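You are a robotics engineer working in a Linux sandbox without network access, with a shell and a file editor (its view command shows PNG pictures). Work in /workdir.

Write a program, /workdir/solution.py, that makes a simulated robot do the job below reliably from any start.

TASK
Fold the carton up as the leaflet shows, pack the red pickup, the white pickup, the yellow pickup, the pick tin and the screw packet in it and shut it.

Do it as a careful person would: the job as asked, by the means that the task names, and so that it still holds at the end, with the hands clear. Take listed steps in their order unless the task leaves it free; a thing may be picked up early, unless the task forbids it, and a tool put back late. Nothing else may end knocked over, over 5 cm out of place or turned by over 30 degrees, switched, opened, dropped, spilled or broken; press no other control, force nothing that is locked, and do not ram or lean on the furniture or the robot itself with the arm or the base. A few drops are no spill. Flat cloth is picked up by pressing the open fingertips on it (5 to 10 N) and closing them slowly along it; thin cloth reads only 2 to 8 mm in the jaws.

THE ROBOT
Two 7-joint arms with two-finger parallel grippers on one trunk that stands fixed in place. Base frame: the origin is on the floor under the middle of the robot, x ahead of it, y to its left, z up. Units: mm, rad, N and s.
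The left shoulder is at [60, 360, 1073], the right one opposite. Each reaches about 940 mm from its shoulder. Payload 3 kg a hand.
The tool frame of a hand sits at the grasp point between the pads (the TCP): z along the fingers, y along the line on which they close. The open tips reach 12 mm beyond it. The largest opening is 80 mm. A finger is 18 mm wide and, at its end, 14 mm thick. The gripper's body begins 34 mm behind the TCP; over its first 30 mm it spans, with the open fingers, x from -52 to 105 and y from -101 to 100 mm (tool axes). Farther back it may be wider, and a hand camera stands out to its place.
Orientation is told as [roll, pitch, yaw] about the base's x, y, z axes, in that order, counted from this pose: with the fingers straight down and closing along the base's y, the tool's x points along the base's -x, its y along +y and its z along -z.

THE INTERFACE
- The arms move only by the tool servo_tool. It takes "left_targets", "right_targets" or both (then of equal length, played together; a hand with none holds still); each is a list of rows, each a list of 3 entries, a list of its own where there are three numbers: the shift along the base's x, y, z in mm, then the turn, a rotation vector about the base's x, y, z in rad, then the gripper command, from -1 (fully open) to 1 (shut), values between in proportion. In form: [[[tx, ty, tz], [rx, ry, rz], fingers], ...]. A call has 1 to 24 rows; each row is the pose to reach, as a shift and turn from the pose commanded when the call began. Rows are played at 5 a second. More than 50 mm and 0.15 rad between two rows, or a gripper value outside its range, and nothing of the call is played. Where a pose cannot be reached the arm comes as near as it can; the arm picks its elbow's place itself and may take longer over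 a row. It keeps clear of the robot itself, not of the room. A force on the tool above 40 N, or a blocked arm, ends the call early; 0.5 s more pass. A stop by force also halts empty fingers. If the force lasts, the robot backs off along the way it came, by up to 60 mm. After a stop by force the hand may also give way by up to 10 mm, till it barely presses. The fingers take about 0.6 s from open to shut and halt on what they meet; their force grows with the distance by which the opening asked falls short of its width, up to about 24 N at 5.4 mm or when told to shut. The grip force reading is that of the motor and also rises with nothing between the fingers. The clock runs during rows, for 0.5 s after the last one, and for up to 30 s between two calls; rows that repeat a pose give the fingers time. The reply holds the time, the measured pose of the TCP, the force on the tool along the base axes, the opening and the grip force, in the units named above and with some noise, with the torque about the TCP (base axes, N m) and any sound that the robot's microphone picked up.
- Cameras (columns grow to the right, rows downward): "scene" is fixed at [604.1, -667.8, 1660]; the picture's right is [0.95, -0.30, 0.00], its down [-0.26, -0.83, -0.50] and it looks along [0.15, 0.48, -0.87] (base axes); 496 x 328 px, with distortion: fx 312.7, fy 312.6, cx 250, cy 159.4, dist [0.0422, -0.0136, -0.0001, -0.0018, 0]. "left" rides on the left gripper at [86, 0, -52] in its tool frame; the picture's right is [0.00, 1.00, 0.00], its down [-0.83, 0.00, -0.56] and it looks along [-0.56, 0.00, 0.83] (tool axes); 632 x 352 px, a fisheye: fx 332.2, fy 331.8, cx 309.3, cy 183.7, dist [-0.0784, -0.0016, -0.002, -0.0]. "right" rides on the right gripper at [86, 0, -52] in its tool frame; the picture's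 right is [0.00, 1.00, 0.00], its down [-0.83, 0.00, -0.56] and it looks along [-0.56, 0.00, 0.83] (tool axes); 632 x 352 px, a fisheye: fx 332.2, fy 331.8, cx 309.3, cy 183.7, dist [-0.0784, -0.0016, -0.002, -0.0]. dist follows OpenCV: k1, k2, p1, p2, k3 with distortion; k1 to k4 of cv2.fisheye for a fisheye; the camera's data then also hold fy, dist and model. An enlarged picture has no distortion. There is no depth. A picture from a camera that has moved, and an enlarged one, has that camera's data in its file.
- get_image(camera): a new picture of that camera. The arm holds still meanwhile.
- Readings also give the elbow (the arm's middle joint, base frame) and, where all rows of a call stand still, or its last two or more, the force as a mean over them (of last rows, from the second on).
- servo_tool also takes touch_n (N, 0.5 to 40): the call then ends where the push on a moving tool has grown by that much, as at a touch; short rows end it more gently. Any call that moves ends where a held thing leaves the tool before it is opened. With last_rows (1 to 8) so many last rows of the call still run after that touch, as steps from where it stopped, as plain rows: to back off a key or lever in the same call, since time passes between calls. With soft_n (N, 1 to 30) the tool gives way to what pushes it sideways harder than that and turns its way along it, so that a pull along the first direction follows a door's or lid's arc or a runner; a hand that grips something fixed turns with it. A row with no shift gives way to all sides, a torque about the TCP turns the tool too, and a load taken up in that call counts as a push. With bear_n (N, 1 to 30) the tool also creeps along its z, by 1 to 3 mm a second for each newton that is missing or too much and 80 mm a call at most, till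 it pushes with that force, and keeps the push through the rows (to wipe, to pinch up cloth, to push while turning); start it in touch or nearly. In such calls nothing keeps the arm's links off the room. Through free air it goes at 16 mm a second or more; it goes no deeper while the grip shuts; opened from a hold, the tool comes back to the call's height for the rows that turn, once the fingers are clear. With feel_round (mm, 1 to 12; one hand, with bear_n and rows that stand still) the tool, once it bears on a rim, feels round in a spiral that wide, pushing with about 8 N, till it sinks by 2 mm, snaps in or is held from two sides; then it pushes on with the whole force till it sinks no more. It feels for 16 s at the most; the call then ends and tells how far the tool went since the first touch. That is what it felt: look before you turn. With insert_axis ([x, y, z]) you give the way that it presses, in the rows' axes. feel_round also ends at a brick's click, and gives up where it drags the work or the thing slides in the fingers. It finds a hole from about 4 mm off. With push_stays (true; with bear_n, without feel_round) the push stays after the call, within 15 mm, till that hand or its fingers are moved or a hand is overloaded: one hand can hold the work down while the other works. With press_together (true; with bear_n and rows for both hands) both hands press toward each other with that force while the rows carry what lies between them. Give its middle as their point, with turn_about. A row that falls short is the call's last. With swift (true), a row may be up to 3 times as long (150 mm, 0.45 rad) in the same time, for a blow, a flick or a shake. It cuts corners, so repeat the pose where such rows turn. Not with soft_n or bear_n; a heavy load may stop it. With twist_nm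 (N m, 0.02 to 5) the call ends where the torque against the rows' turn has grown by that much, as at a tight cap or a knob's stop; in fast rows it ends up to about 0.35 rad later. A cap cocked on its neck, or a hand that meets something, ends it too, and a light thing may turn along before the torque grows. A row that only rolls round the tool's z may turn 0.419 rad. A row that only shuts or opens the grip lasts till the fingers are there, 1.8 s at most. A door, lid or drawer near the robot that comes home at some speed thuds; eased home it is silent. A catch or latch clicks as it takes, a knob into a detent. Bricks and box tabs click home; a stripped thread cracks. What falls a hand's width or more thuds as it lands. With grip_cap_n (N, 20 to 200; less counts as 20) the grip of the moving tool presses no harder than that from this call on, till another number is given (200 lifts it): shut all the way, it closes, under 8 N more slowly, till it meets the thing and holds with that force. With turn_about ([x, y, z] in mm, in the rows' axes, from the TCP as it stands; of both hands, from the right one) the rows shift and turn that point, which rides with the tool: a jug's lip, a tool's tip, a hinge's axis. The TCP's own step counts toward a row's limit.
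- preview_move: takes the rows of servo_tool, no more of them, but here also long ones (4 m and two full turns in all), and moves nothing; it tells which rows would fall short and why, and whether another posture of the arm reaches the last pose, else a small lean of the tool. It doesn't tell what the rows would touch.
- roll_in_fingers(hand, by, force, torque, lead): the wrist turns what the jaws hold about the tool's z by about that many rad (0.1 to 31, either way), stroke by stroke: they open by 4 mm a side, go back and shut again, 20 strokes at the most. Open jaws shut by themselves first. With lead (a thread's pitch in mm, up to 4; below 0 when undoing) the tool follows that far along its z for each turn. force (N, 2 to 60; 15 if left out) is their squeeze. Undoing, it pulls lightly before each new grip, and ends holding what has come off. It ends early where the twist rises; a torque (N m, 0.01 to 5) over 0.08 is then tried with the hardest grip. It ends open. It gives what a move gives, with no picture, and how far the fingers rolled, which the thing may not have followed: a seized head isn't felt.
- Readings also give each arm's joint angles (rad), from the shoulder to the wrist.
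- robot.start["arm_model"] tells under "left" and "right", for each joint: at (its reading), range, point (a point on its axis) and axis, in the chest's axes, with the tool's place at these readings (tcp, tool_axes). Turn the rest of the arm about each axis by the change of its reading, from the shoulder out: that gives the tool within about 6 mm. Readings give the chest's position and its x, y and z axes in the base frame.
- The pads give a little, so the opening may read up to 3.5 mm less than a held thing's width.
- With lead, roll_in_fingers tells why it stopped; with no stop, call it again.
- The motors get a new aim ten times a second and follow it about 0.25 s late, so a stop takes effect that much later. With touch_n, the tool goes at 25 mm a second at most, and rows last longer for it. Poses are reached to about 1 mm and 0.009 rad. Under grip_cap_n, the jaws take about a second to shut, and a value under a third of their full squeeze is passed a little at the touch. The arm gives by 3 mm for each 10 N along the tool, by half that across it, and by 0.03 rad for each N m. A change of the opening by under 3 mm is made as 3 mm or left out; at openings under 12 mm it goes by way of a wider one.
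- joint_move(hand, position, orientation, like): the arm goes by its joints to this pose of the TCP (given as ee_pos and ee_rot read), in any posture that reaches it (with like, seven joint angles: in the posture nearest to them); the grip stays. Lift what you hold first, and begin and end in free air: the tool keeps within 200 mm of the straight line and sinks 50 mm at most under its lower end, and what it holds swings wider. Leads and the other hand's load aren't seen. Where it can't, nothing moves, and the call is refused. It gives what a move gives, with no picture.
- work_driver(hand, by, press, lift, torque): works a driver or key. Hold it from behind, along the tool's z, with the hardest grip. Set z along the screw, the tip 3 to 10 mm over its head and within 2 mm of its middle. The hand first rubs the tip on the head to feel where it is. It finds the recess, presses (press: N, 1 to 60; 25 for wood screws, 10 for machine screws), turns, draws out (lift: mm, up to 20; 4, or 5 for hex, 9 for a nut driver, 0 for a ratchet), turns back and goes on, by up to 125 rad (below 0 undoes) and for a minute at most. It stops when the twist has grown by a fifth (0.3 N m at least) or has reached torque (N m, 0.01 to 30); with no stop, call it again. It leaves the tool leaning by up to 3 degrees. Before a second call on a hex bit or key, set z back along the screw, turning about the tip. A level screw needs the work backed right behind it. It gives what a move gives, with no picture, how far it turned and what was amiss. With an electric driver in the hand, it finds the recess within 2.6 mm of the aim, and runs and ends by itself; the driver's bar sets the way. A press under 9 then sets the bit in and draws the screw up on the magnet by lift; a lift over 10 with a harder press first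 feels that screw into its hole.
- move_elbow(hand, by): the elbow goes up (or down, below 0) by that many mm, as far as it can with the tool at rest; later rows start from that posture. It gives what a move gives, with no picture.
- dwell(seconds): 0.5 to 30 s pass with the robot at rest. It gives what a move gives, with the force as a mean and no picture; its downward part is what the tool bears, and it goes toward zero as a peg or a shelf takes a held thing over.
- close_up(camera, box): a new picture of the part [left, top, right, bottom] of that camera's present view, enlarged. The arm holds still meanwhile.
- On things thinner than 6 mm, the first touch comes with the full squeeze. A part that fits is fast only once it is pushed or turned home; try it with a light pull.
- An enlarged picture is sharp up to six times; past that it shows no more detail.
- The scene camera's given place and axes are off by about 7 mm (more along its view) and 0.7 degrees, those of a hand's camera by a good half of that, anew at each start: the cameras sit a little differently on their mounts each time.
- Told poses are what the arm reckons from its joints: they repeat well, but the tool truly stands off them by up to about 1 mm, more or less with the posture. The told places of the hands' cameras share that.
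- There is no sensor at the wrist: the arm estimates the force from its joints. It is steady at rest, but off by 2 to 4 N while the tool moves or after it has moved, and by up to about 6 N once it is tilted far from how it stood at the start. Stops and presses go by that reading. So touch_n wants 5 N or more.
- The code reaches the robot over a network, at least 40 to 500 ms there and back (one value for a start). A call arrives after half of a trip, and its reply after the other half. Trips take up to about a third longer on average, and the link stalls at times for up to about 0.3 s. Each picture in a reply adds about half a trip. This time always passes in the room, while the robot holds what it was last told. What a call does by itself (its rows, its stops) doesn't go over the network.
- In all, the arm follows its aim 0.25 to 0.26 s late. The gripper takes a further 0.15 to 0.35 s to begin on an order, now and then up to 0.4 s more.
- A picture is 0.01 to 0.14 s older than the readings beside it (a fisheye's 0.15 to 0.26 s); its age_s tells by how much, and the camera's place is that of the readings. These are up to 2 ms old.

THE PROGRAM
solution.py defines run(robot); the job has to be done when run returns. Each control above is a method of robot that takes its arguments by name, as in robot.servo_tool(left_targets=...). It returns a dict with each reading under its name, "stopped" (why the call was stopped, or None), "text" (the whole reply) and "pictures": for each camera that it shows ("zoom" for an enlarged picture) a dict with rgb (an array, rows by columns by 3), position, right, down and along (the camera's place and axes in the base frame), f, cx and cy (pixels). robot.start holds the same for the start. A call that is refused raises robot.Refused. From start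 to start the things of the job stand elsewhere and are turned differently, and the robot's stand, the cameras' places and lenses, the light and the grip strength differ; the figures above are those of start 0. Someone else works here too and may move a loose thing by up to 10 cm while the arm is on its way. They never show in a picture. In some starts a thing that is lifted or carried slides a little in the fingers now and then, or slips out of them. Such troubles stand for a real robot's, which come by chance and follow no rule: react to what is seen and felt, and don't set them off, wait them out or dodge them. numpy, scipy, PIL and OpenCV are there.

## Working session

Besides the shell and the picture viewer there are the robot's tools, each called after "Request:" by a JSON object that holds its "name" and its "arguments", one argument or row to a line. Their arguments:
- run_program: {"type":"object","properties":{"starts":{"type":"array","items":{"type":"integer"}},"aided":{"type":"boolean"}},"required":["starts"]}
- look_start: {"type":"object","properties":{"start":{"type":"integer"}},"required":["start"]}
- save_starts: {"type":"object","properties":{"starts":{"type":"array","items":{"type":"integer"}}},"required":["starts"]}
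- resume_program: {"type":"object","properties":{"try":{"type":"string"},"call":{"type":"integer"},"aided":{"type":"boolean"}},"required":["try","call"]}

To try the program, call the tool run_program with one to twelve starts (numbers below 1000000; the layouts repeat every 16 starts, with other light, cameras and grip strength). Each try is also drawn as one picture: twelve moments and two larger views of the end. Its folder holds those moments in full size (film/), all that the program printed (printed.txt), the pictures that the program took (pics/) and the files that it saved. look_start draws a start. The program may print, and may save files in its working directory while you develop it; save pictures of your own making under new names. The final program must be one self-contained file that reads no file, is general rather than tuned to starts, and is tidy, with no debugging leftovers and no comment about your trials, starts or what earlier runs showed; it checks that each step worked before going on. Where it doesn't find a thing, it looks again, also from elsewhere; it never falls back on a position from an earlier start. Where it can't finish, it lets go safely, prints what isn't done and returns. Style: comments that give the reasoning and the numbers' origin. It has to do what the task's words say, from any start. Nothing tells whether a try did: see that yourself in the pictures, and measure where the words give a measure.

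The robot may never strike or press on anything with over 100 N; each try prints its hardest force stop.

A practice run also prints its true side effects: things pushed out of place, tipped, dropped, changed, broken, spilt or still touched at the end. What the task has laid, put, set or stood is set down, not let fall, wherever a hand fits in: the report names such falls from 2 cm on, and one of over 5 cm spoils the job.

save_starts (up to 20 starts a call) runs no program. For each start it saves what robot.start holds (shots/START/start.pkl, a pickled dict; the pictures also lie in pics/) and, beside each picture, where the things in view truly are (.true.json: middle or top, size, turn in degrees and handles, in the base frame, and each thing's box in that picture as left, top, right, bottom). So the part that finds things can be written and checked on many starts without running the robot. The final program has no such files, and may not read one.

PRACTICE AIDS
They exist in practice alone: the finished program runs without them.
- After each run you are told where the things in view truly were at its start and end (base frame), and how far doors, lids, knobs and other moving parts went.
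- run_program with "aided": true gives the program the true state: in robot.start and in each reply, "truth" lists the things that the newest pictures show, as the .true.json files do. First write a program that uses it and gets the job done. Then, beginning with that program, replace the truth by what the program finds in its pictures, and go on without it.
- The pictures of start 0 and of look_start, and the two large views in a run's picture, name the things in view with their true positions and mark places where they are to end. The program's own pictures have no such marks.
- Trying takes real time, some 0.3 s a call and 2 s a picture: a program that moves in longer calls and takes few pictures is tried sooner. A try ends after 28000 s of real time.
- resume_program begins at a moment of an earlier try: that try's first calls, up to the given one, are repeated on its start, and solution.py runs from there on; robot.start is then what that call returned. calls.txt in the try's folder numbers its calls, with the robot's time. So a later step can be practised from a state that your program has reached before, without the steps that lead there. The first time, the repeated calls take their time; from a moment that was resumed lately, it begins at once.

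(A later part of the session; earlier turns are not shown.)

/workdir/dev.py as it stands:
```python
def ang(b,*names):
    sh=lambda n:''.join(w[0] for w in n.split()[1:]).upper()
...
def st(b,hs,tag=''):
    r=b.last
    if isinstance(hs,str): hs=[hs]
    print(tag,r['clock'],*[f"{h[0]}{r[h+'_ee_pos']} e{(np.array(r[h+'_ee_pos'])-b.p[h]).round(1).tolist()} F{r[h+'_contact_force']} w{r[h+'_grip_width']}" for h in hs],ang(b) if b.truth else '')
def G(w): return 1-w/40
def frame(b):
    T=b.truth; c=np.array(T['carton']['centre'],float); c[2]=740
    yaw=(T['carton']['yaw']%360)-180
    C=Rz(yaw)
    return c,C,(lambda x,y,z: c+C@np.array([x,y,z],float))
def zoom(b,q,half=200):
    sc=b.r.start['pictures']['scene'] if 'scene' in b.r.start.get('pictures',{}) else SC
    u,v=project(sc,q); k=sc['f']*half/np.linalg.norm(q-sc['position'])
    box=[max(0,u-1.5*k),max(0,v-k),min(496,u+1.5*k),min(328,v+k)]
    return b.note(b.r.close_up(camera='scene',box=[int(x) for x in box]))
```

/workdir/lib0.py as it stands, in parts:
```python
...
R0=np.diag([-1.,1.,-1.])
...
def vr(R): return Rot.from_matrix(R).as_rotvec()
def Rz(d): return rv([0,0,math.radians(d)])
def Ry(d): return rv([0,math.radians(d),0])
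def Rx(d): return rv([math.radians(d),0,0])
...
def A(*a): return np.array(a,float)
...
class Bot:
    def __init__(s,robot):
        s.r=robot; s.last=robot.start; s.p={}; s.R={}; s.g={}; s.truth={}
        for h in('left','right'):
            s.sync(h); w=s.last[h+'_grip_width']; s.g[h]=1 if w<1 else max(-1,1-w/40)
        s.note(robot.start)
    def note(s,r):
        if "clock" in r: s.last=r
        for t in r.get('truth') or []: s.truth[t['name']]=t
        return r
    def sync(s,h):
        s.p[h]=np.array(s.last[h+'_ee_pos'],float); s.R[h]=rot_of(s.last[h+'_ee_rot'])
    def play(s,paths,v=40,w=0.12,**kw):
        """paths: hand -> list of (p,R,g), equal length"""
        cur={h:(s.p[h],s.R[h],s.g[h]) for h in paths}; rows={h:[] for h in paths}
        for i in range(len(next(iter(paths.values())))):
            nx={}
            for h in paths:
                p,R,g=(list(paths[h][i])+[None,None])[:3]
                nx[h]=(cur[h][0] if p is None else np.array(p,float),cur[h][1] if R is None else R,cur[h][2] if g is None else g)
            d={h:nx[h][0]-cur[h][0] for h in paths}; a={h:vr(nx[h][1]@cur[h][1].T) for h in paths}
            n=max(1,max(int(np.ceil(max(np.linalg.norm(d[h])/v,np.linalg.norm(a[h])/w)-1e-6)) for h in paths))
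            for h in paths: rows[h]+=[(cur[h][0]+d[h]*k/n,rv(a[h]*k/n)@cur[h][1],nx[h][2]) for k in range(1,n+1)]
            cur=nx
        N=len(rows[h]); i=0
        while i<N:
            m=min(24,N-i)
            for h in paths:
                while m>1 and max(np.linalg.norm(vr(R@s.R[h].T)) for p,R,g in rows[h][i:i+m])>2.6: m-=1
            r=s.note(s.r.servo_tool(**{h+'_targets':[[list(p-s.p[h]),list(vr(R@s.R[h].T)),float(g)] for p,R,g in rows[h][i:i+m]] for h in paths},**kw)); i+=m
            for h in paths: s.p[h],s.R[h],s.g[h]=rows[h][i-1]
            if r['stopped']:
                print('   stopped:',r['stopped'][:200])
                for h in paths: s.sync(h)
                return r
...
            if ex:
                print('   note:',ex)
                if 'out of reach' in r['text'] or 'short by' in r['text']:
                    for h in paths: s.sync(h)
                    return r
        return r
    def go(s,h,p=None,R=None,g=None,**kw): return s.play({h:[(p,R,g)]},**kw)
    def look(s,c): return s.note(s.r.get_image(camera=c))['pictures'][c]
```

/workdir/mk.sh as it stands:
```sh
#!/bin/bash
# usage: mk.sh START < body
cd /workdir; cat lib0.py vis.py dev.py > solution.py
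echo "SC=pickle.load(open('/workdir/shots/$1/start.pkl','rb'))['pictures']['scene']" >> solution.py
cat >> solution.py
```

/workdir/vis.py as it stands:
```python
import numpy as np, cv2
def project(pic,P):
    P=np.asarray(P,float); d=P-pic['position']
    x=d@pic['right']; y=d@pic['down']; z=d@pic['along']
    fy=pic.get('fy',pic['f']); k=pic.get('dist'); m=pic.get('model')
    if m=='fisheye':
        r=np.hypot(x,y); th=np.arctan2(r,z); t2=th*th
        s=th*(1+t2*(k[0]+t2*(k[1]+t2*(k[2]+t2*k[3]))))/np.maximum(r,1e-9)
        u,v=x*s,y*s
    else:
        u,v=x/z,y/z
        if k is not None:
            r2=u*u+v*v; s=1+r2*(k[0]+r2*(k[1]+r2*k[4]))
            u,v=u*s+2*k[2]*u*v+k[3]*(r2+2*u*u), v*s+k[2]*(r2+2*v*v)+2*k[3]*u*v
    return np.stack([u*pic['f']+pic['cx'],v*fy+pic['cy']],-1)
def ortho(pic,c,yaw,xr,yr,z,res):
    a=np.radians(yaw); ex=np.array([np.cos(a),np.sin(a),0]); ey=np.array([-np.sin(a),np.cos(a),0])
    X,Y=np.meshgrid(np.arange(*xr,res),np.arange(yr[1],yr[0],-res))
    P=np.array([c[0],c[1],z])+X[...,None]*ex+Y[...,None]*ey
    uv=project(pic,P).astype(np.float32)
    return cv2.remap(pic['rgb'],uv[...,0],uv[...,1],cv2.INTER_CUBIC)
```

```bash
cd /workdir; cat runs/014_start8/calls.txt | head -9; python3 - <<'E'
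s=open('lib0.py').read()
s=s.replace("""        s.note(robot.start)
""","""        s.note(robot.start); s.log={}
        import glob
        for f in sorted(glob.glob('/workdir/runs/*/state.pkl'),reverse=True) if s.last['clock']>0 else []:
            try: d=pickle.load(open(f,'rb'))
            except Exception: continue
            if s.key() in d: s.p,s.R,s.g,tr=d[s.key()]; s.truth={**tr,**s.truth}; print('state from',f); break
    def key(s): return (s.last['clock'],tuple(s.last['left_ee_pos']),tuple(s.last['right_ee_pos']))
    def save(s):
        s.log[s.key()]=(dict(s.p),dict(s.R),dict(s.g),dict(s.truth)); pickle.dump(s.log,open('state.pkl','wb'))
""")
s=s.replace("""                for h in paths: s.sync(h)
                return r
            ex""","""                for h in paths: s.sync(h)
                s.save(); return r
            ex""").replace("""                    return r
        return r""","""                    s.save(); return r
            s.save()
        return r""")
s+='''
def low(R,w=0):
    """offset of the lowest fingertip corner(s) from the TCP"""
    P=np.array([R@A(x,y*(w/2+13.6),12.6) for x in(-9,9) for y in(-1,1)])
    return P[P[:,2]<P[:,2].min()+.3].mean(0)
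'''
open('lib0.py','w').write(s)
E
./mk.sh 8 <<'E'
def run(robot):
    b=Bot(robot); h=Rt
    b.look(Rt)
    c,C,W=frame(b)
    RR=C@Rx(15)@Rz(180)@R0
    b.go(Rt,W(145,-30,120),C@Rz(90)@R0,1);b.go(Rt,W(150,0,80),RR,1)
    RL=C@Rx(-20)@Ry(-15)@R0
    b.go(L,W(0,150,160),RL,1);b.go(L,W(15,0,50)-low(RL))
    b.go(L,W(15,0,8)-low(RL)); b.go(L,W(15,0,-9)-low(RL),v=2); st(b,L,'hold')
    o=-low(RR)+C@A(9,0,0)
    b.go(Rt,W(142,0,6)+o); b.go(Rt,W(142,0,0)+o,v=1.5); st(b,[Rt],'down')
    b.look(Rt)
    for x,z in ((128,0),(124,0),(123,4),(122,8),(121,14),(119,20),(114,28),(108,33)):
        b.go(Rt,W(x,0,z)+o,v=2); st(b,[Rt])
    st(b,L)
    zoom(b,c)
E
```

```text
1 2.5 s servo_tool
2 3.9 s servo_tool
3 5.5 s servo_tool
4 8.3 s servo_tool
5 10.2 s servo_tool
6 11.6 s servo_tool
7 14.0 s servo_tool
8 14.3 s get_image
9 18.1 s servo_tool
```

```bash
cd /workdir; ls; echo ------; cat lib0.py; echo ------; cat dev.py; echo -----; cat mk.sh; echo ----; cat vis.py; echo; echo -----; tail -60 solution.py
```

```text
coll.py
dev.py
kin.py
lib0.py
m.py
m2.py
mk.sh
mont.py
pics
runs
shots
solution.py
start0
v
vis.py
------
import json, time, pickle, math
import numpy as np, cv2
from scipy.spatial.transform import Rotation as Rot
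R0=np.diag([-1.,1.,-1.])
def rot_of(rpy): return Rot.from_euler('xyz',rpy).as_matrix()@R0
def rpy_of(R): return Rot.from_matrix(R@R0).as_euler('xyz')
def rv(v): return Rot.from_rotvec(v).as_matrix()
def vr(R): return Rot.from_matrix(R).as_rotvec()
def Rz(d): return rv([0,0,math.radians(d)])
def Ry(d): return rv([0,math.radians(d),0])
def Rx(d): return rv([math.radians(d),0,0])
def sin(d): return math.sin(math.radians(d))
def cos(d): return math.cos(math.radians(d))
def A(*a): return np.array(a,float)
L,Rt='left','right'
class Bot:
    def __init__(s,robot):
        s.r=robot; s.last=robot.start; s.p={}; s.R={}; s.g={}; s.truth={}
        for h in('left','right'):
            s.sync(h); w=s.last[h+'_grip_width']; s.g[h]=1 if w<1 else max(-1,1-w/40)
        s.note(robot.start); s.log={}
        import glob
        for f in sorted(glob.glob('/workdir/runs/*/state.pkl'),reverse=True) if s.last['clock']>0 else []:
            try: d=pickle.load(open(f,'rb'))
            except Exception: continue
            if s.key() in d: s.p,s.R,s.g,tr=d[s.key()]; s.truth={**tr,**s.truth}; print('state from',f); break
    def key(s): return (s.last['clock'],tuple(s.last['left_ee_pos']),tuple(s.last['right_ee_pos']))
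    def save(s):
        s.log[s.key()]=(dict(s.p),dict(s.R),dict(s.g),dict(s.truth)); pickle.dump(s.log,open('state.pkl','wb'))
    def note(s,r):
        if "clock" in r: s.last=r
        for t in r.get('truth') or []: s.truth[t['name']]=t
        return r
    def sync(s,h):
        s.p[h]=np.array(s.last[h+'_ee_pos'],float); s.R[h]=rot_of(s.last[h+'_ee_rot'])
    def play(s,paths,v=40,w=0.12,**kw):
        """paths: hand -> list of (p,R,g), equal length"""
        cur={h:(s.p[h],s.R[h],s.g[h]) for h in paths}; rows={h:[] for h in paths}
        for i in range(len(next(iter(paths.values())))):
            nx={}
            for h in paths:
                p,R,g=(list(paths[h][i])+[None,None])[:3]
                nx[h]=(cur[h][0] if p is None else np.array(p,float),cur[h][1] if R is None else R,cur[h][2] if g is None else g)
            d={h:nx[h][0]-cur[h][0] for h in paths}; a={h:vr(nx[h][1]@cur[h][1].T) for h in paths}
            n=max(1,max(int(np.ceil(max(np.linalg.norm(d[h])/v,np.linalg.norm(a[h])/w)-1e-6)) for h in paths))
            for h in paths: rows[h]+=[(cur[h][0]+d[h]*k/n,rv(a[h]*k/n)@cur[h][1],nx[h][2]) for k in range(1,n+1)]
            cur=nx
        N=len(rows[h]); i=0
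        while i<N:
            m=min(24,N-i)
            for h in paths:
                while m>1 and max(np.linalg.norm(vr(R@s.R[h].T)) for p,R,g in rows[h][i:i+m])>2.6: m-=1
            r=s.note(s.r.servo_tool(**{h+'_targets':[[list(p-s.p[h]),list(vr(R@s.R[h].T)),float(g)] for p,R,g in rows[h][i:i+m]] for h in paths},**kw)); i+=m
            for h in paths: s.p[h],s.R[h],s.g[h]=rows[h][i-1]
            if r['stopped']:
                print('   stopped:',r['stopped'][:200])
                for h in paths: s.sync(h)
                s.save(); return r
            ex=[l for l in r['text'].split('\n') if not l.startswith(('clock','left_','right_','chest','left joints','right joints','stops so far'))]
            if ex:
                print('   note:',ex)
                if 'out of reach' in r['text'] or 'short by' in r['text']:
                    for h in paths: s.sync(h)
                    s.save(); return r
            s.save()
        return r
    def go(s,h,p=None,R=None,g=None,**kw): return s.play({h:[(p,R,g)]},**kw)
    def look(s,c): return s.note(s.r.get_image(camera=c))['pictures'][c]

def low(R,w=0):
    """offset of the lowest fingertip corner(s) from the TCP"""
    P=np.array([R@A(x,y*(w/2+13.6),12.6) for x in(-9,9) for y in(-1,1)])
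    return P[P[:,2]<P[:,2].min()+.3].mean(0)
------
def ang(b,*names):
    sh=lambda n:''.join(w[0] for w in n.split()[1:]).upper()
    return ' '.join("%s=%.1f"%(sh(n),t["now"]) for n,t in b.truth.items() if 'now' in t and (abs(t['now'])>0.4))+f" | c={b.truth['carton']['centre']} {b.truth['carton']['yaw']} t{b.truth['carton']['tilt']}"
def st(b,hs,tag=''):
    r=b.last
    if isinstance(hs,str): hs=[hs]
    print(tag,r['clock'],*[f"{h[0]}{r[h+'_ee_pos']} e{(np.array(r[h+'_ee_pos'])-b.p[h]).round(1).tolist()} F{r[h+'_contact_force']} w{r[h+'_grip_width']}" for h in hs],ang(b) if b.truth else '')
def G(w): return 1-w/40
def frame(b):
    T=b.truth; c=np.array(T['carton']['centre'],float); c[2]=740
    yaw=(T['carton']['yaw']%360)-180
    C=Rz(yaw)
    return c,C,(lambda x,y,z: c+C@np.array([x,y,z],float))
def zoom(b,q,half=200):
    sc=b.r.start['pictures']['scene'] if 'scene' in b.r.start.get('pictures',{}) else SC
    u,v=project(sc,q); k=sc['f']*half/np.linalg.norm(q-sc['position'])
    box=[max(0,u-1.5*k),max(0,v-k),min(496,u+1.5*k),min(328,v+k)]
    return b.note(b.r.close_up(camera='scene',box=[int(x) for x in box]))
-----
#!/bin/bash
# usage: mk.sh START < body
cd /workdir; cat lib0.py vis.py dev.py > solution.py
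echo "SC=pickle.load(open('/workdir/shots/$1/start.pkl','rb'))['pictures']['scene']" >> solution.py
cat >> solution.py
----
import numpy as np, cv2
def project(pic,P):
    P=np.asarray(P,float); d=P-pic['position']
    x=d@pic['right']; y=d@pic['down']; z=d@pic['along']
    fy=pic.get('fy',pic['f']); k=pic.get('dist'); m=pic.get('model')
    if m=='fisheye':
        r=np.hypot(x,y); th=np.arctan2(r,z); t2=th*th
        s=th*(1+t2*(k[0]+t2*(k[1]+t2*(k[2]+t2*k[3]))))/np.maximum(r,1e-9)
        u,v=x*s,y*s
    else:
        u,v=x/z,y/z
        if k is not None:
            r2=u*u+v*v; s=1+r2*(k[0]+r2*(k[1]+r2*k[4]))
            u,v=u*s+2*k[2]*u*v+k[3]*(r2+2*u*u), v*s+k[2]*(r2+2*v*v)+2*k[3]*u*v
    return np.stack([u*pic['f']+pic['cx'],v*fy+pic['cy']],-1)
def ortho(pic,c,yaw,xr,yr,z,res):
    a=np.radians(yaw); ex=np.array([np.cos(a),np.sin(a),0]); ey=np.array([-np.sin(a),np.cos(a),0])
    X,Y=np.meshgrid(np.arange(*xr,res),np.arange(yr[1],yr[0],-res))
    P=np.array([c[0],c[1],z])+X[...,None]*ex+Y[...,None]*ey
    uv=project(pic,P).astype(np.float32)
    return cv2.remap(pic['rgb'],uv[...,0],uv[...,1],cv2.INTER_CUBIC)

-----
def low(R,w=0):
    """offset of the lowest fingertip corner(s) from the TCP"""
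    P=np.array([R@A(x,y*(w/2+13.6),12.6) for x in(-9,9) for y in(-1,1)])
    return P[P[:,2]<P[:,2].min()+.3].mean(0)
import numpy as np, cv2
def project(pic,P):
    P=np.asarray(P,float); d=P-pic['position']
    x=d@pic['right']; y=d@pic['down']; z=d@pic['along']
    fy=pic.get('fy',pic['f']); k=pic.get('dist'); m=pic.get('model')
    if m=='fisheye':
        r=np.hypot(x,y); th=np.arctan2(r,z); t2=th*th
        s=th*(1+t2*(k[0]+t2*(k[1]+t2*(k[2]+t2*k[3]))))/np.maximum(r,1e-9)
        u,v=x*s,y*s
    else:
        u,v=x/z,y/z
        if k is not None:
            r2=u*u+v*v; s=1+r2*(k[0]+r2*(k[1]+r2*k[4]))
            u,v=u*s+2*k[2]*u*v+k[3]*(r2+2*u*u), v*s+k[2]*(r2+2*v*v)+2*k[3]*u*v
    return np.stack([u*pic['f']+pic['cx'],v*fy+pic['cy']],-1)
def ortho(pic,c,yaw,xr,yr,z,res):
    a=np.radians(yaw); ex=np.array([np.cos(a),np.sin(a),0]); ey=np.array([-np.sin(a),np.cos(a),0])
    X,Y=np.meshgrid(np.arange(*xr,res),np.arange(yr[1],yr[0],-res))
    P=np.array([c[0],c[1],z])+X[...,None]*ex+Y[...,None]*ey
    uv=project(pic,P).astype(np.float32)
    return cv2.remap(pic['rgb'],uv[...,0],uv[...,1],cv2.INTER_CUBIC)
def ang(b,*names):
    sh=lambda n:''.join(w[0] for w in n.split()[1:]).upper()
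    return ' '.join("%s=%.1f"%(sh(n),t["now"]) for n,t in b.truth.items() if 'now' in t and (abs(t['now'])>0.4))+f" | c={b.truth['carton']['centre']} {b.truth['carton']['yaw']} t{b.truth['carton']['tilt']}"
def st(b,hs,tag=''):
    r=b.last
    if isinstance(hs,str): hs=[hs]
    print(tag,r['clock'],*[f"{h[0]}{r[h+'_ee_pos']} e{(np.array(r[h+'_ee_pos'])-b.p[h]).round(1).tolist()} F{r[h+'_contact_force']} w{r[h+'_grip_width']}" for h in hs],ang(b) if b.truth else '')
def G(w): return 1-w/40
def frame(b):
    T=b.truth; c=np.array(T['carton']['centre'],float); c[2]=740
    yaw=(T['carton']['yaw']%360)-180
    C=Rz(yaw)
    return c,C,(lambda x,y,z: c+C@np.array([x,y,z],float))
def zoom(b,q,half=200):
    sc=b.r.start['pictures']['scene'] if 'scene' in b.r.start.get('pictures',{}) else SC
    u,v=project(sc,q); k=sc['f']*half/np.linalg.norm(q-sc['position'])
    box=[max(0,u-1.5*k),max(0,v-k),min(496,u+1.5*k),min(328,v+k)]
    return b.note(b.r.close_up(camera='scene',box=[int(x) for x in box]))
SC=pickle.load(open('/workdir/shots/8/start.pkl','rb'))['pictures']['scene']
def run(robot):
    b=Bot(robot); h=Rt
    b.look(Rt)
    c,C,W=frame(b)
    RR=C@Rx(15)@Rz(180)@R0
    b.go(Rt,W(145,-30,120),C@Rz(90)@R0,1);b.go(Rt,W(150,0,80),RR,1)
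    RL=C@Rx(-20)@Ry(-15)@R0
    b.go(L,W(0,150,160),RL,1);b.go(L,W(15,0,50)-low(RL))
    b.go(L,W(15,0,8)-low(RL)); b.go(L,W(15,0,-9)-low(RL),v=2); st(b,L,'hold')
    o=-low(RR)+C@A(9,0,0)
    b.go(Rt,W(142,0,6)+o); b.go(Rt,W(142,0,0)+o,v=1.5); st(b,[Rt],'down')
    b.look(Rt)
    for x,z in ((128,0),(124,0),(123,4),(122,8),(121,14),(119,20),(114,28),(108,33)):
        b.go(Rt,W(x,0,z)+o,v=2); st(b,[Rt])
    st(b,L)
    zoom(b,c)
```

```bash
cd /workdir; cat kin.py; echo ------; cat coll.py; echo -----; cat mont.py; ls runs; ls start0/pics; cat shots/0/pics/*.true.json | head -c 5000
```

```text
import pickle, numpy as np, math
from lib0 import *
class Kin:
    def __init__(s,m,chest=(0,0,1073)):
        s.q0=np.array(m['at']); s.rng=np.array(m['range']); s.pt=np.array(m['point'])+chest; a=np.array(m['axis']); s.ax=a/np.linalg.norm(a,axis=1)[:,None]
        s.tcp=np.array(m['tcp'])+chest; s.Rt=np.array(m['tool_axes']).T
        s.K=[np.array([[0,-a[2],a[1]],[a[2],0,-a[0]],[-a[1],a[0],0]]) for a in s.ax]
    def fk(s,q):
        R=np.eye(3); t=np.zeros(3); P=[];A=[]
        for i in range(7):
            P.append(R@s.pt[i]+t); A.append(R@s.ax[i]); d=q[i]-s.q0[i]
            Q=np.eye(3)+math.sin(d)*s.K[i]+(1-math.cos(d))*s.K[i]@s.K[i]
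            t=t+R@(s.pt[i]-Q@s.pt[i]); R=R@Q
        return R@s.tcp+t,R@s.Rt,np.array(P),np.array(A)
    def ik(s,p,R,q=None,n=80):
        q=s.q0.copy() if q is None else np.array(q,float)
        for _ in range(n):
            x,Q,P,A=s.fk(q); E=R@Q.T
            e=np.r_[p-x,300*Rot.from_matrix(E).as_rotvec()]
            if np.linalg.norm(e)<.3: break
            J=np.vstack([np.cross(A,x-P).T,300*A.T])
            dq=J.T@np.linalg.solve(J@J.T+100*np.eye(6),e); dq*=min(1,.3/np.abs(dq).max())
            q=np.clip(q+dq,s.rng[:,0]+.02,s.rng[:,1]-.02)
        return q,np.linalg.norm(e)
d=pickle.load(open('/workdir/shots/0/start.pkl','rb'))
KL=Kin(d['arm_model']['left']); KR=Kin(d['arm_model']['right'])
if __name__=='__main__':
    for tilt in (0,15,30,45,60):
        out=[]
        for az in (-45,):
          dv=np.array([math.cos(math.radians(az)),math.sin(math.radians(az)),0])
          R=Rz(az)@Ry(-tilt)@R0
          best=0;q=None
          for r in range(700,1000,10):
            q,e=KL.ik(np.array([60,360,755.])+r*dv,R,q)
            if e<1: best=r; qq=q
          print(tilt,best,qq.round(2))
------
from kin import *
def grid(xs,ys,zs,r): return [(x,y,z,r) for x in xs for y in ys for z in zs]
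def hand_spheres(w):
    S=grid((-8,8),np.linspace(-80,80,9),(-57,-78),23)
    for s in(-1,1): S+=[(0,s*(w/2+7),4,10),(0,s*(w/2+11),-10,11),(0,s*(w/2+15),-25,12)]
    S+=[(86,0,-52,20),(65,0,-65,10),(48,0,-75,10),(0,0,-115,46),(-45,0,-125,28),(0,0,-160,48),(0,0,-210,52),(0,0,-245,50)]
    return np.array(S,float)
def spheres(K,q,w):
    x,R,P,Ax=K.fk(q); S=hand_spheres(w); out=[np.c_[x+S[:,:3]@R.T,S[:,3]]]
    wr,el,sh=P[4],P[3],P[0]; a5=Ax[4]*np.sign(Ax[4]@(wr-el)); a6=Ax[5]
    ex=[np.r_[wr,56],np.r_[wr+a6*60,50]]
    for t in np.linspace(0,1,8): ex.append(np.r_[wr-a5*(40+260*t)+a6*(70*max(0,1-t*1.4)),42+20*min(1,t*1.4)])
    for t in np.linspace(0,1,6): ex.append(np.r_[el+(sh-el)*t,75])
    return np.vstack(out+[np.array(ex)])
def clear(ql,wl,qr,wr):
    a=spheres(KL,ql,wl); b=spheres(KR,qr,wr)
    D=np.linalg.norm(a[:,None,:3]-b[None,:,:3],axis=2)-a[:,None,3]-b[None,:,3]
    i,j=np.unravel_index(D.argmin(),D.shape); nh=len(hand_spheres(0))
    nm=lambda i:'body' if i<36 else 'finger' if i<42 else 'cam' if i<45 else 'wrist' if i<nh+2 else 'arm'
    return round(D.min()),nm(i),nm(j)
def ikp(K,p,R):
    """start from a posture aimed at the target, elbow up"""
    sh=K.pt[0]; az=math.atan2(p[1]-sh[1],p[0]-sh[0]); best=None
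    for q7 in (0,-2.5,1.5):
        q=np.array([az*K.ax[0][2],.7,0,1.5,0,.9,q7]); q,e=K.ik(p,R,q)
        if best is None or e<best[1]-.5: best=(q,e)
    return best
def check(pl,Rl,wl,pr,Rr,wr,tag=''):
    ql,el=ikp(KL,pl,Rl); qr,er=ikp(KR,pr,Rr)
    print(tag,'errL %.0f errR %.0f'%(el,er),'q4 %.2f %.2f q7 %.2f %.2f'%(ql[3],qr[3],ql[6],qr[6]),clear(ql,wl,qr,wr))
if __name__=='__main__':
    # the blocked case of run 010
    check(A(548,-122,783),Rz(-7)@R0,0,A(840,-189,763),Rz(-7)@R0,0,'blocked')
    check(A(565,-148,786),Rz(-7)@R0,0,A(818,-178,788),Rz(-7)@R0,0,'limit')
    for c,yaw in (((623,-175),0),((640,-290),0),((640,-290),20),((640,-290),-20),((660,-270),-45)):
        C=Rz(yaw); W=lambda x,y,z:A(*c,740)+C@A(x,y,z)
        for nm,Rl in (('side20',Rx(-20)@R0),('side20,t15',Rx(-20)@Ry(-15)@R0),('az35',Rz(-45)@Ry(-35)@Rz(180)@R0),('y35',Rx(-35)@Rz(90)@R0)):
            for tr in (0,20):
                check(W(0,25,16),C@Rl,0,W(145,0,13),C@Rx(tr)@Rz(180)@R0,0,f'{c}{yaw} {nm} {tr}')
-----
import sys,glob,numpy as np,cv2
from PIL import Image
def mont(files,cols=3,out='v/a.png',scale=1):
    ims=[np.array(Image.open(f).convert('RGB')) for f in files]
    H=max(i.shape[0] for i in ims); W=max(i.shape[1] for i in ims)
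    o=[]
    for f,i in zip(files,ims):
        z=np.zeros((H,W,3),np.uint8); z[:i.shape[0],:i.shape[1]]=i; cv2.putText(z,f.split('/')[-1][:-4],(4,14),0,.5,(255,0,0),1); o.append(z)
    cols=min(cols,len(o))
    while len(o)%cols: o.append(o[0]*0)
    m=np.vstack([np.hstack(o[i:i+cols]) for i in range(0,len(o),cols)])
    if scale!=1: m=cv2.resize(m,None,fx=scale,fy=scale,interpolation=cv2.INTER_AREA)
    Image.fromarray(m).save(out)
if __name__=='__main__':
    run=sys.argv[1] if len(sys.argv)>1 and sys.argv[1]!='-' else sorted(glob.glob('runs/*'))[-1]
    if not run.startswith('runs'): run=glob.glob(f'runs/{int(run):03d}_*')[0]
    pat=sys.argv[2] if len(sys.argv)>2 else '*'
    fs=[f for f in sorted(glob.glob(f'{run}/pics/{pat}.png')) if '/000_' not in f]
    if len(sys.argv)>3: fs=eval('fs['+sys.argv[3]+']')
    print(run,len(fs)); mont(fs,cols=int(sys.argv[4]) if len(sys.argv)>4 else (2 if len(fs)<5 else 3),scale=float(sys.argv[5]) if len(sys.argv)>5 else (1 if len(fs)<5 else .8))
002_start5
003_start14
004_start5
005_start5
006_start14
007_start14
008_start8
009_start8
010_start8
011_start8
012_start8
013_start8
014_start8
015_start8
016_start8
000_left.json
000_left.png
000_right.json
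000_right.png
000_scene.json
000_scene.png
{"time_s": 0.0, "things": [{"name": "carton", "centre": [710.0, -218.0, 741.0], "size": [173.0, 173.0, 3.0], "yaw": -169.0, "tilt": 0, "foot_top_z": [740.0, 743.0], "box": [17, 117, 102, 221]}, {"name": "red pickup", "centre": [886.0, 119.0, 758.0], "size": [80.0, 20.0, 17.0], "yaw": -84.0, "tilt": 0, "foot_top_z": [749.0, 766.0], "box": [205, 257, 250, 276]}, {"name": "carton inside", "top": [711.0, -220.0, 743.0], "size": [146.0, 136.0], "yaw": -169.0}, {"name": "white pickup", "centre": [829.0, 109.0, 758.0], "size": [80.0, 20.0, 17.0], "yaw": -93.0, "tilt": 0, "foot_top_z": [749.0, 766.0], "box": [191, 232, 241, 252]}, {"name": "yellow pickup", "centre": [771.0, 100.0, 758.0], "size": [80.0, 20.0, 17.0], "yaw": -86.0, "tilt": 0, "foot_top_z": [749.0, 766.0], "box": [178, 204, 229, 224]}, {"name": "pick tin", "centre": [696.0, 144.0, 757.0], "size": [47.0, 47.0, 16.0], "yaw": -78.0, "tilt": 0, "foot_top_z": [749.0, 765.0], "box": [204, 153, 240, 190]}, {"name": "screw packet", "centre": [698.0, 64.0, 757.0], "size": [52.0, 36.0, 16.0], "yaw": -94.0, "tilt": 0, "foot_top_z": [749.0, 765.0], "box": [149, 157, 189, 188]}, {"name": "carton right side", "centre": [601.0, -239.0, 741.0], "moves": "turns", "axis": [-0.19, 0.98, 0.0], "pivot": [625.0, -234.0, 741.0], "now": 0.0, "shut_open": [90.0, 0.0], "box": [8, 95, 62, 149]}, {"name": "carton right front ear", "centre": [580.0, -128.0, 741.0], "handles": [[580.0, -105.0, 741.0]], "moves": "turns", "axis": [0.98, 0.19, 0.0], "pivot": [585.0, -157.0, 741.0], "now": -0.0, "shut_open": [90.0, 0.0], "box": [46, 87, 82, 125]}, {"name": "carton right back ear", "centre": [622.0, -348.0, 741.0], "handles": [[630.0, -368.0, 741.0]], "moves": "turns", "axis": [-0.98, -0.19, 0.0], "pivot":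 [616.0, -321.0, 741.0], "now": 0.0, "shut_open": [90.0, 0.0], "box": [1, 125, 19, 154]}, {"name": "grey t-shirt", "centre": [715.0, 356.0, 781.0], "corners": [[701.0, 243.0, 769.0], [855.0, 354.0, 742.0], [720.0, 475.0, 747.0], [575.0, 398.0, 752.0]], "top_z": 881.0, "own_corners": [[579.0, 400.0, 742.0], [715.0, 374.0, 741.0], [629.0, 279.0, 743.0], [645.0, 434.0, 741.0]], "lies_open": 0.13, "neck": [854.0, 347.0, 749.0], "box": [295, 81, 466, 269]}, {"name": "carton front wall", "centre": [690.0, -109.0, 741.0], "moves": "turns", "axis": [0.98, 0.19, 0.0], "pivot": [694.0, -133.0, 741.0], "now": -0.0, "shut_open": [90.0, 0.0], "box": [56, 108, 121, 209]}, {"name": "carton wall top", "centre": [685.0, -82.0, 741.0], "moves": "turns", "axis": [0.98, 0.19, 0.0], "pivot": [685.0, -85.0, 741.0], "now": -0.0, "shut_open": [90.0, 0.0], "box": [73, 109, 121, 204]}, {"name": "carton back wall", "centre": [731.0, -328.0, 741.0], "moves": "turns", "axis": [-0.98, -0.19, 0.0], "pivot": [726.0, -303.0, 741.0], "now": -0.0, "shut_open": [90.0, 0.0], "box": [9, 142, 51, 220]}, {"name": "carton right lid wing", "centre": [652.0, -454.0, 741.0], "handles": [[640.0, -467.0, 741.0]], "moves": "turns", "axis": [-0.19, 0.98, 0.0], "pivot": [670.0, -447.0, 741.0], "now": 0.0, "shut_open": [90.0, 0.0], "box": [-15, 141, 10, 169]}, {"name": "carton inner wall", "centre": [680.0, -55.0, 741.0], "handles": [[677.0, -39.0, 741.0]], "moves": "turns", "axis": [0.98, 0.19, 0.0], "pivot": [684.0, -78.0, 741.0], "now": -0.0, "shut_open": [90.0, 0.0], "box": [75, 103, 142, 205]}]}{"time_s": 0.0, "things": [{"name": "carton", "centre": [710.0, -218.0, 741.0], "size": [173.0, 173.0, 3.0], "yaw": -169.0, "tilt": 0, "foot_top_z": [740.0, 743.0], "box": [249, 182, 392, 286]}, {"name": "red pickup", "centre":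 [886.0, 119.0, 758.0], "size": [80.0, 20.0, 17.0], "yaw": -84.0, "tilt": 0, "foot_top_z": [749.0, 766.0], "box": [492, 291, 506, 304]}, {"name": "carton inside", "top": [711.0, -220.0, 743.0], "size": [146.0, 136.0], "yaw": -169.0}, {"name": "white pickup", "centre": [829.0, 109.0, 758.0], "size": [80.0, 20.0, 17.0], "yaw": -93.0, "tilt": 0, "foot_top_z": [749.0, 766.0], "box": [478, 275, 513, 294]}, {"name": "yellow pickup", "centre": [771.0, 100.0, 758.0], "size": [80.0, 20.0, 17.0], "yaw": -86.0, "tilt": 0, "foot_top_z": [749.0, 766.0], "box": [484, 255, 522, 275]}, {"name": "pick tin", "centre": [696.0, 144.0, 757.0], "size": [47.0, 47.0, 16.0], "yaw": -78.0, "tilt": 0, "foot_top_z": [749.0, 765.0], "box": [526, 216, 551, 245]}, {"name": "screw packet", "centre": [698.0, 64.0, 757.0], "size": [52.0, 36.0, 16.0], "yaw": -94.0, "tilt": 0, "foot_top_z": [749.0, 765.0], "box": [487, 221, 523, 250]}, {"name": "carton right side", "centre": [601.0, -239.0, 741.0], "moves": "turns", "axis": [-0.19, 0.98, 0.0], "pivot": [625.0, -234.0, 741.0], "now": 0.0, "shut_open": [90.0, 0.0], "box": [239, 149, 383, 204]}, {"name": "carton right front ear", "centre": [580.0, -128.0, 741.0], "handles": [[580.0, -105.0, 741.0]], "moves": "turns", "axis": [0.98, 0.19, 0.0], "pivot": [585.0, -157.0, 741.0], "now": -0.0, "shut_open": [90.0, 0.0], "box": [380, 145, 430, 182]}, {"name": "carton right back ear", "centre": [622.0, -348.0, 7
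```

Request:
{"name": "resume_program", "arguments": {
  "try": "014_start8",
  "call": 6,
  "aided": true
}}

```text
start 8: the program ran to its end; ended at 46 s after 19 calls; force stops 0; side effects: px box is still touched; px box left side is still touched; picture: runs/017_start8/film.png
truly, at the start (base frame, mm): carton middle [721.0, -164.0, 741.0], turned 173.0 degrees; red pickup middle [840.0, 157.0, 758.0], turned -94.0 degrees; carton inside top [720.0, -166.0, 743.0], turned 173.0 degrees; white pickup middle [781.0, 157.0, 758.0], turned -103.0 degrees; yellow pickup middle [723.0, 157.0, 758.0], turned -96.0 degrees; pick tin middle [656.0, 213.0, 757.0], turned -88.0 degrees; screw packet middle [645.0, 133.0, 757.0], turned -104.0 degrees; carton right side middle [610.0, -150.0, 741.0], turned to 0.0 degrees (shut 90.0, open 0.0); grey t-shirt middle [715.0, 456.0, 781.0], its own corners (two of the hem, then the upper outer ends) [[579.0, 500.0, 742.0], [715.0, 474.0, 741.0], [629.0, 379.0, 743.0], [645.0, 534.0, 741.0]], the middle of its top edge [854.0, 447.0, 749.0], 13% lying open; carton right back ear middle [596.0, -259.0, 741.0], turned to 0.0 degrees (shut 90.0, open 0.0); carton back wall middle [706.0, -274.0, 741.0], turned to -0.0 degrees (shut 90.0, open 0.0); carton right front ear middle [625.0, -38.0, 741.0], turned to -0.0 degrees (shut 90.0, open 0.0); carton front wall middle [735.0, -54.0, 741.0], turned to -0.0 degrees (shut 90.0, open 0.0); carton wall top middle [739.0, -26.0, 741.0], turned to -0.0 degrees (shut 90.0, open 0.0); carton left side middle [831.0, -178.0, 741.0], turned to 0.0 degrees (shut 90.0, open 0.0); carton inner wall middle [742.0, 1.0, 741.0], turned to -0.0 degrees (shut 90.0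, open 0.0)
truly, at the end (base frame, mm): carton middle [618.0, -177.0, 741.0], turned 180.0 degrees; red pickup middle [840.0, 157.0, 758.0], turned -94.0 degrees; carton inside top [618.0, -179.0, 743.0], turned 180.0 degrees; white pickup middle [781.0, 157.0, 758.0], turned -103.0 degrees; yellow pickup middle [723.0, 157.0, 758.0], turned -96.0 degrees; pick tin middle [656.0, 213.0, 757.0], turned -88.0 degrees; screw packet middle [645.0, 133.0, 757.0], turned -104.0 degrees; carton left side middle [721.0, -178.0, 760.0], turned to 47.6 degrees (shut 90.0, open 0.0); carton back wall middle [617.0, -288.0, 741.0], turned to 0.1 degrees (shut 90.0, open 0.0); carton left front ear middle [721.0, -65.0, 760.0], turned to 0.1 degrees (shut 90.0, open 0.0); carton front wall middle [618.0, -66.0, 742.0], turned to 0.1 degrees (shut 90.0, open 0.0); carton left back ear middle [720.0, -288.0, 760.0], turned to 0.2 degrees (shut 90.0, open 0.0); carton right side middle [507.0, -176.0, 741.0], turned to 0.0 degrees (shut 90.0, open 0.0); carton wall top middle [619.0, -38.0, 742.0], turned to 0.0 degrees (shut 90.0, open 0.0); carton right back ear middle [506.0, -287.0, 742.0], turned to 0.2 degrees (shut 90.0, open 0.0); carton inner wall middle [619.0, -10.0, 742.0], turned to 0.0 degrees (shut 90.0, open 0.0)
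truly, parts that move: carton right side turns from 90 (shut) to 0 (open) degrees: 0 at the start, 0 to 0 on the way, 0 at the end; carton right back ear turns from 90 (shut) to 0 (open) degrees: 0 at the start, 0 to 0.2 on the way, 0.2 at the end; carton back wall turns from 90 (shut) to 0 (open) degrees: -0 at the start, -0 to 0.1 on the way, 0.1 at the end; carton right front ear turns from 90 (shut) to 0 (open) degrees: -0 at the start, -0 to -0 on the way, 0 at the end; carton front wall turns from 90 (shut) to 0 (open) degrees: -0 at the start, -0 to 0.1 on the way, 0.1 at the end; carton wall top turns from 90 (shut) to 0 (open) degrees: -0 at the start, -0 to -0 on the way, 0 at the end; carton left side turns from 90 (shut) to 0 (open) degrees: 0 at the start, 0 to 47.6 on the way, 47.6 at the end; carton inner wall turns from 90 (shut) to 0 (open) degrees: -0 at the start, -0 to -0 on the way, 0 at the end
hold 28.2 l[643.5, -183.5, 758.2] e[0.1, -0.7, 8.9] F[-1.3, 2.2, 13.5] w0.0  | c=[624.0, -175.0, 741.0] 180.0 t0
down 31.2 r[774.3, -164.4, 756.2] e[0.3, 0.7, 0.5] F[-0.8, -0.8, 2.7] w0.0  | c=[624.0, -175.0, 741.0] 180.0 t0
 34.3 r[764.0, -165.7, 757.7] e[4.0, -0.6, 2.0] F[11.2, -0.5, -0.1] w0.0 LS=1.3 | c=[621.0, -176.0, 741.0] 180.0 t0
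 35.5 r[761.1, -166.0, 757.8] e[5.1, -0.9, 2.1] F[16.0, -0.4, 0.3] w0.0 LS=1.6 | c=[618.0, -177.0, 741.0] 180.0 t0
 36.9 r[760.3, -166.3, 761.4] e[5.3, -1.2, 1.7] F[14.9, 0.3, 0.3] w0.0 LS=5.8 | c=[618.0, -177.0, 741.0] 180.0 t0
 38.4 r[759.7, -166.0, 765.5] e[5.7, -0.9, 1.8] F[14.2, 0.1, -0.7] w0.0 LS=10.7 | c=[618.0, -177.0, 741.0] 180.0 t0
 40.0 r[757.7, -166.1, 771.5] e[4.7, -1.0, 1.8] F[15.4, 0.1, -0.8] w0.0 LS=17.9 | c=[618.0, -177.0, 741.0] 180.0 t0
 41.6 r[755.0, -166.2, 777.3] e[4.0, -1.1, 1.6] F[12.4, -1.9, -0.9] w0.0 LS=25.8 | c=[618.0, -177.0, 741.0] 180.0 t0
 43.5 r[750.2, -166.0, 786.1] e[4.2, -0.9, 2.4] F[8.5, -3.2, 0.2] w0.0 LS=37.6 | c=[618.0, -177.0, 741.0] 180.0 t0
 45.1 r[744.1, -166.0, 792.2] e[4.1, -0.9, 3.5] F[8.9, -0.7, 3.9] w0.0 LS=47.6 | c=[618.0, -177.0, 741.0] 180.0 t0
 45.1 l[641.4, -185.1, 758.1] e[-2.0, -2.3, 8.8] F[-7.5, 0.1, 13.7] w0.0 LS=47.6 | c=[618.0, -177.0, 741.0] 180.0 t0
```

```bash
cd /workdir; ls v; ls runs/00[2-4]*/pics
```

```text
a.png
all0.png
all1.png
runs/002_start5/pics:
000_left.json
000_left.png
000_right.json
000_right.png
000_scene.json
000_scene.png
001_zoom.json
001_zoom.png
002_zoom.json
002_zoom.png
003_zoom.json
003_zoom.png
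004_zoom.json
004_zoom.png
005_zoom.json
005_zoom.png
006_zoom.json
006_zoom.png
007_zoom.json
007_zoom.png
008_zoom.json
008_zoom.png

runs/003_start14/pics:
000_left.json
000_left.png
000_right.json
000_right.png
000_scene.json
000_scene.png
003_right.json
003_right.png
006_right.json
006_right.png
008_right.json
008_right.png
010_right.json
010_right.png

runs/004_start5/pics:
000_left.json
000_left.png
000_right.json
000_right.png
000_scene.json
000_scene.png
```

```bash
cd /workdir; python mont.py 2 '*zoom' ':' 3 0.8; cp v/a.png v/b.png; python mont.py 17
```

```text
runs/002_start5 8
runs/017_start8 3
```

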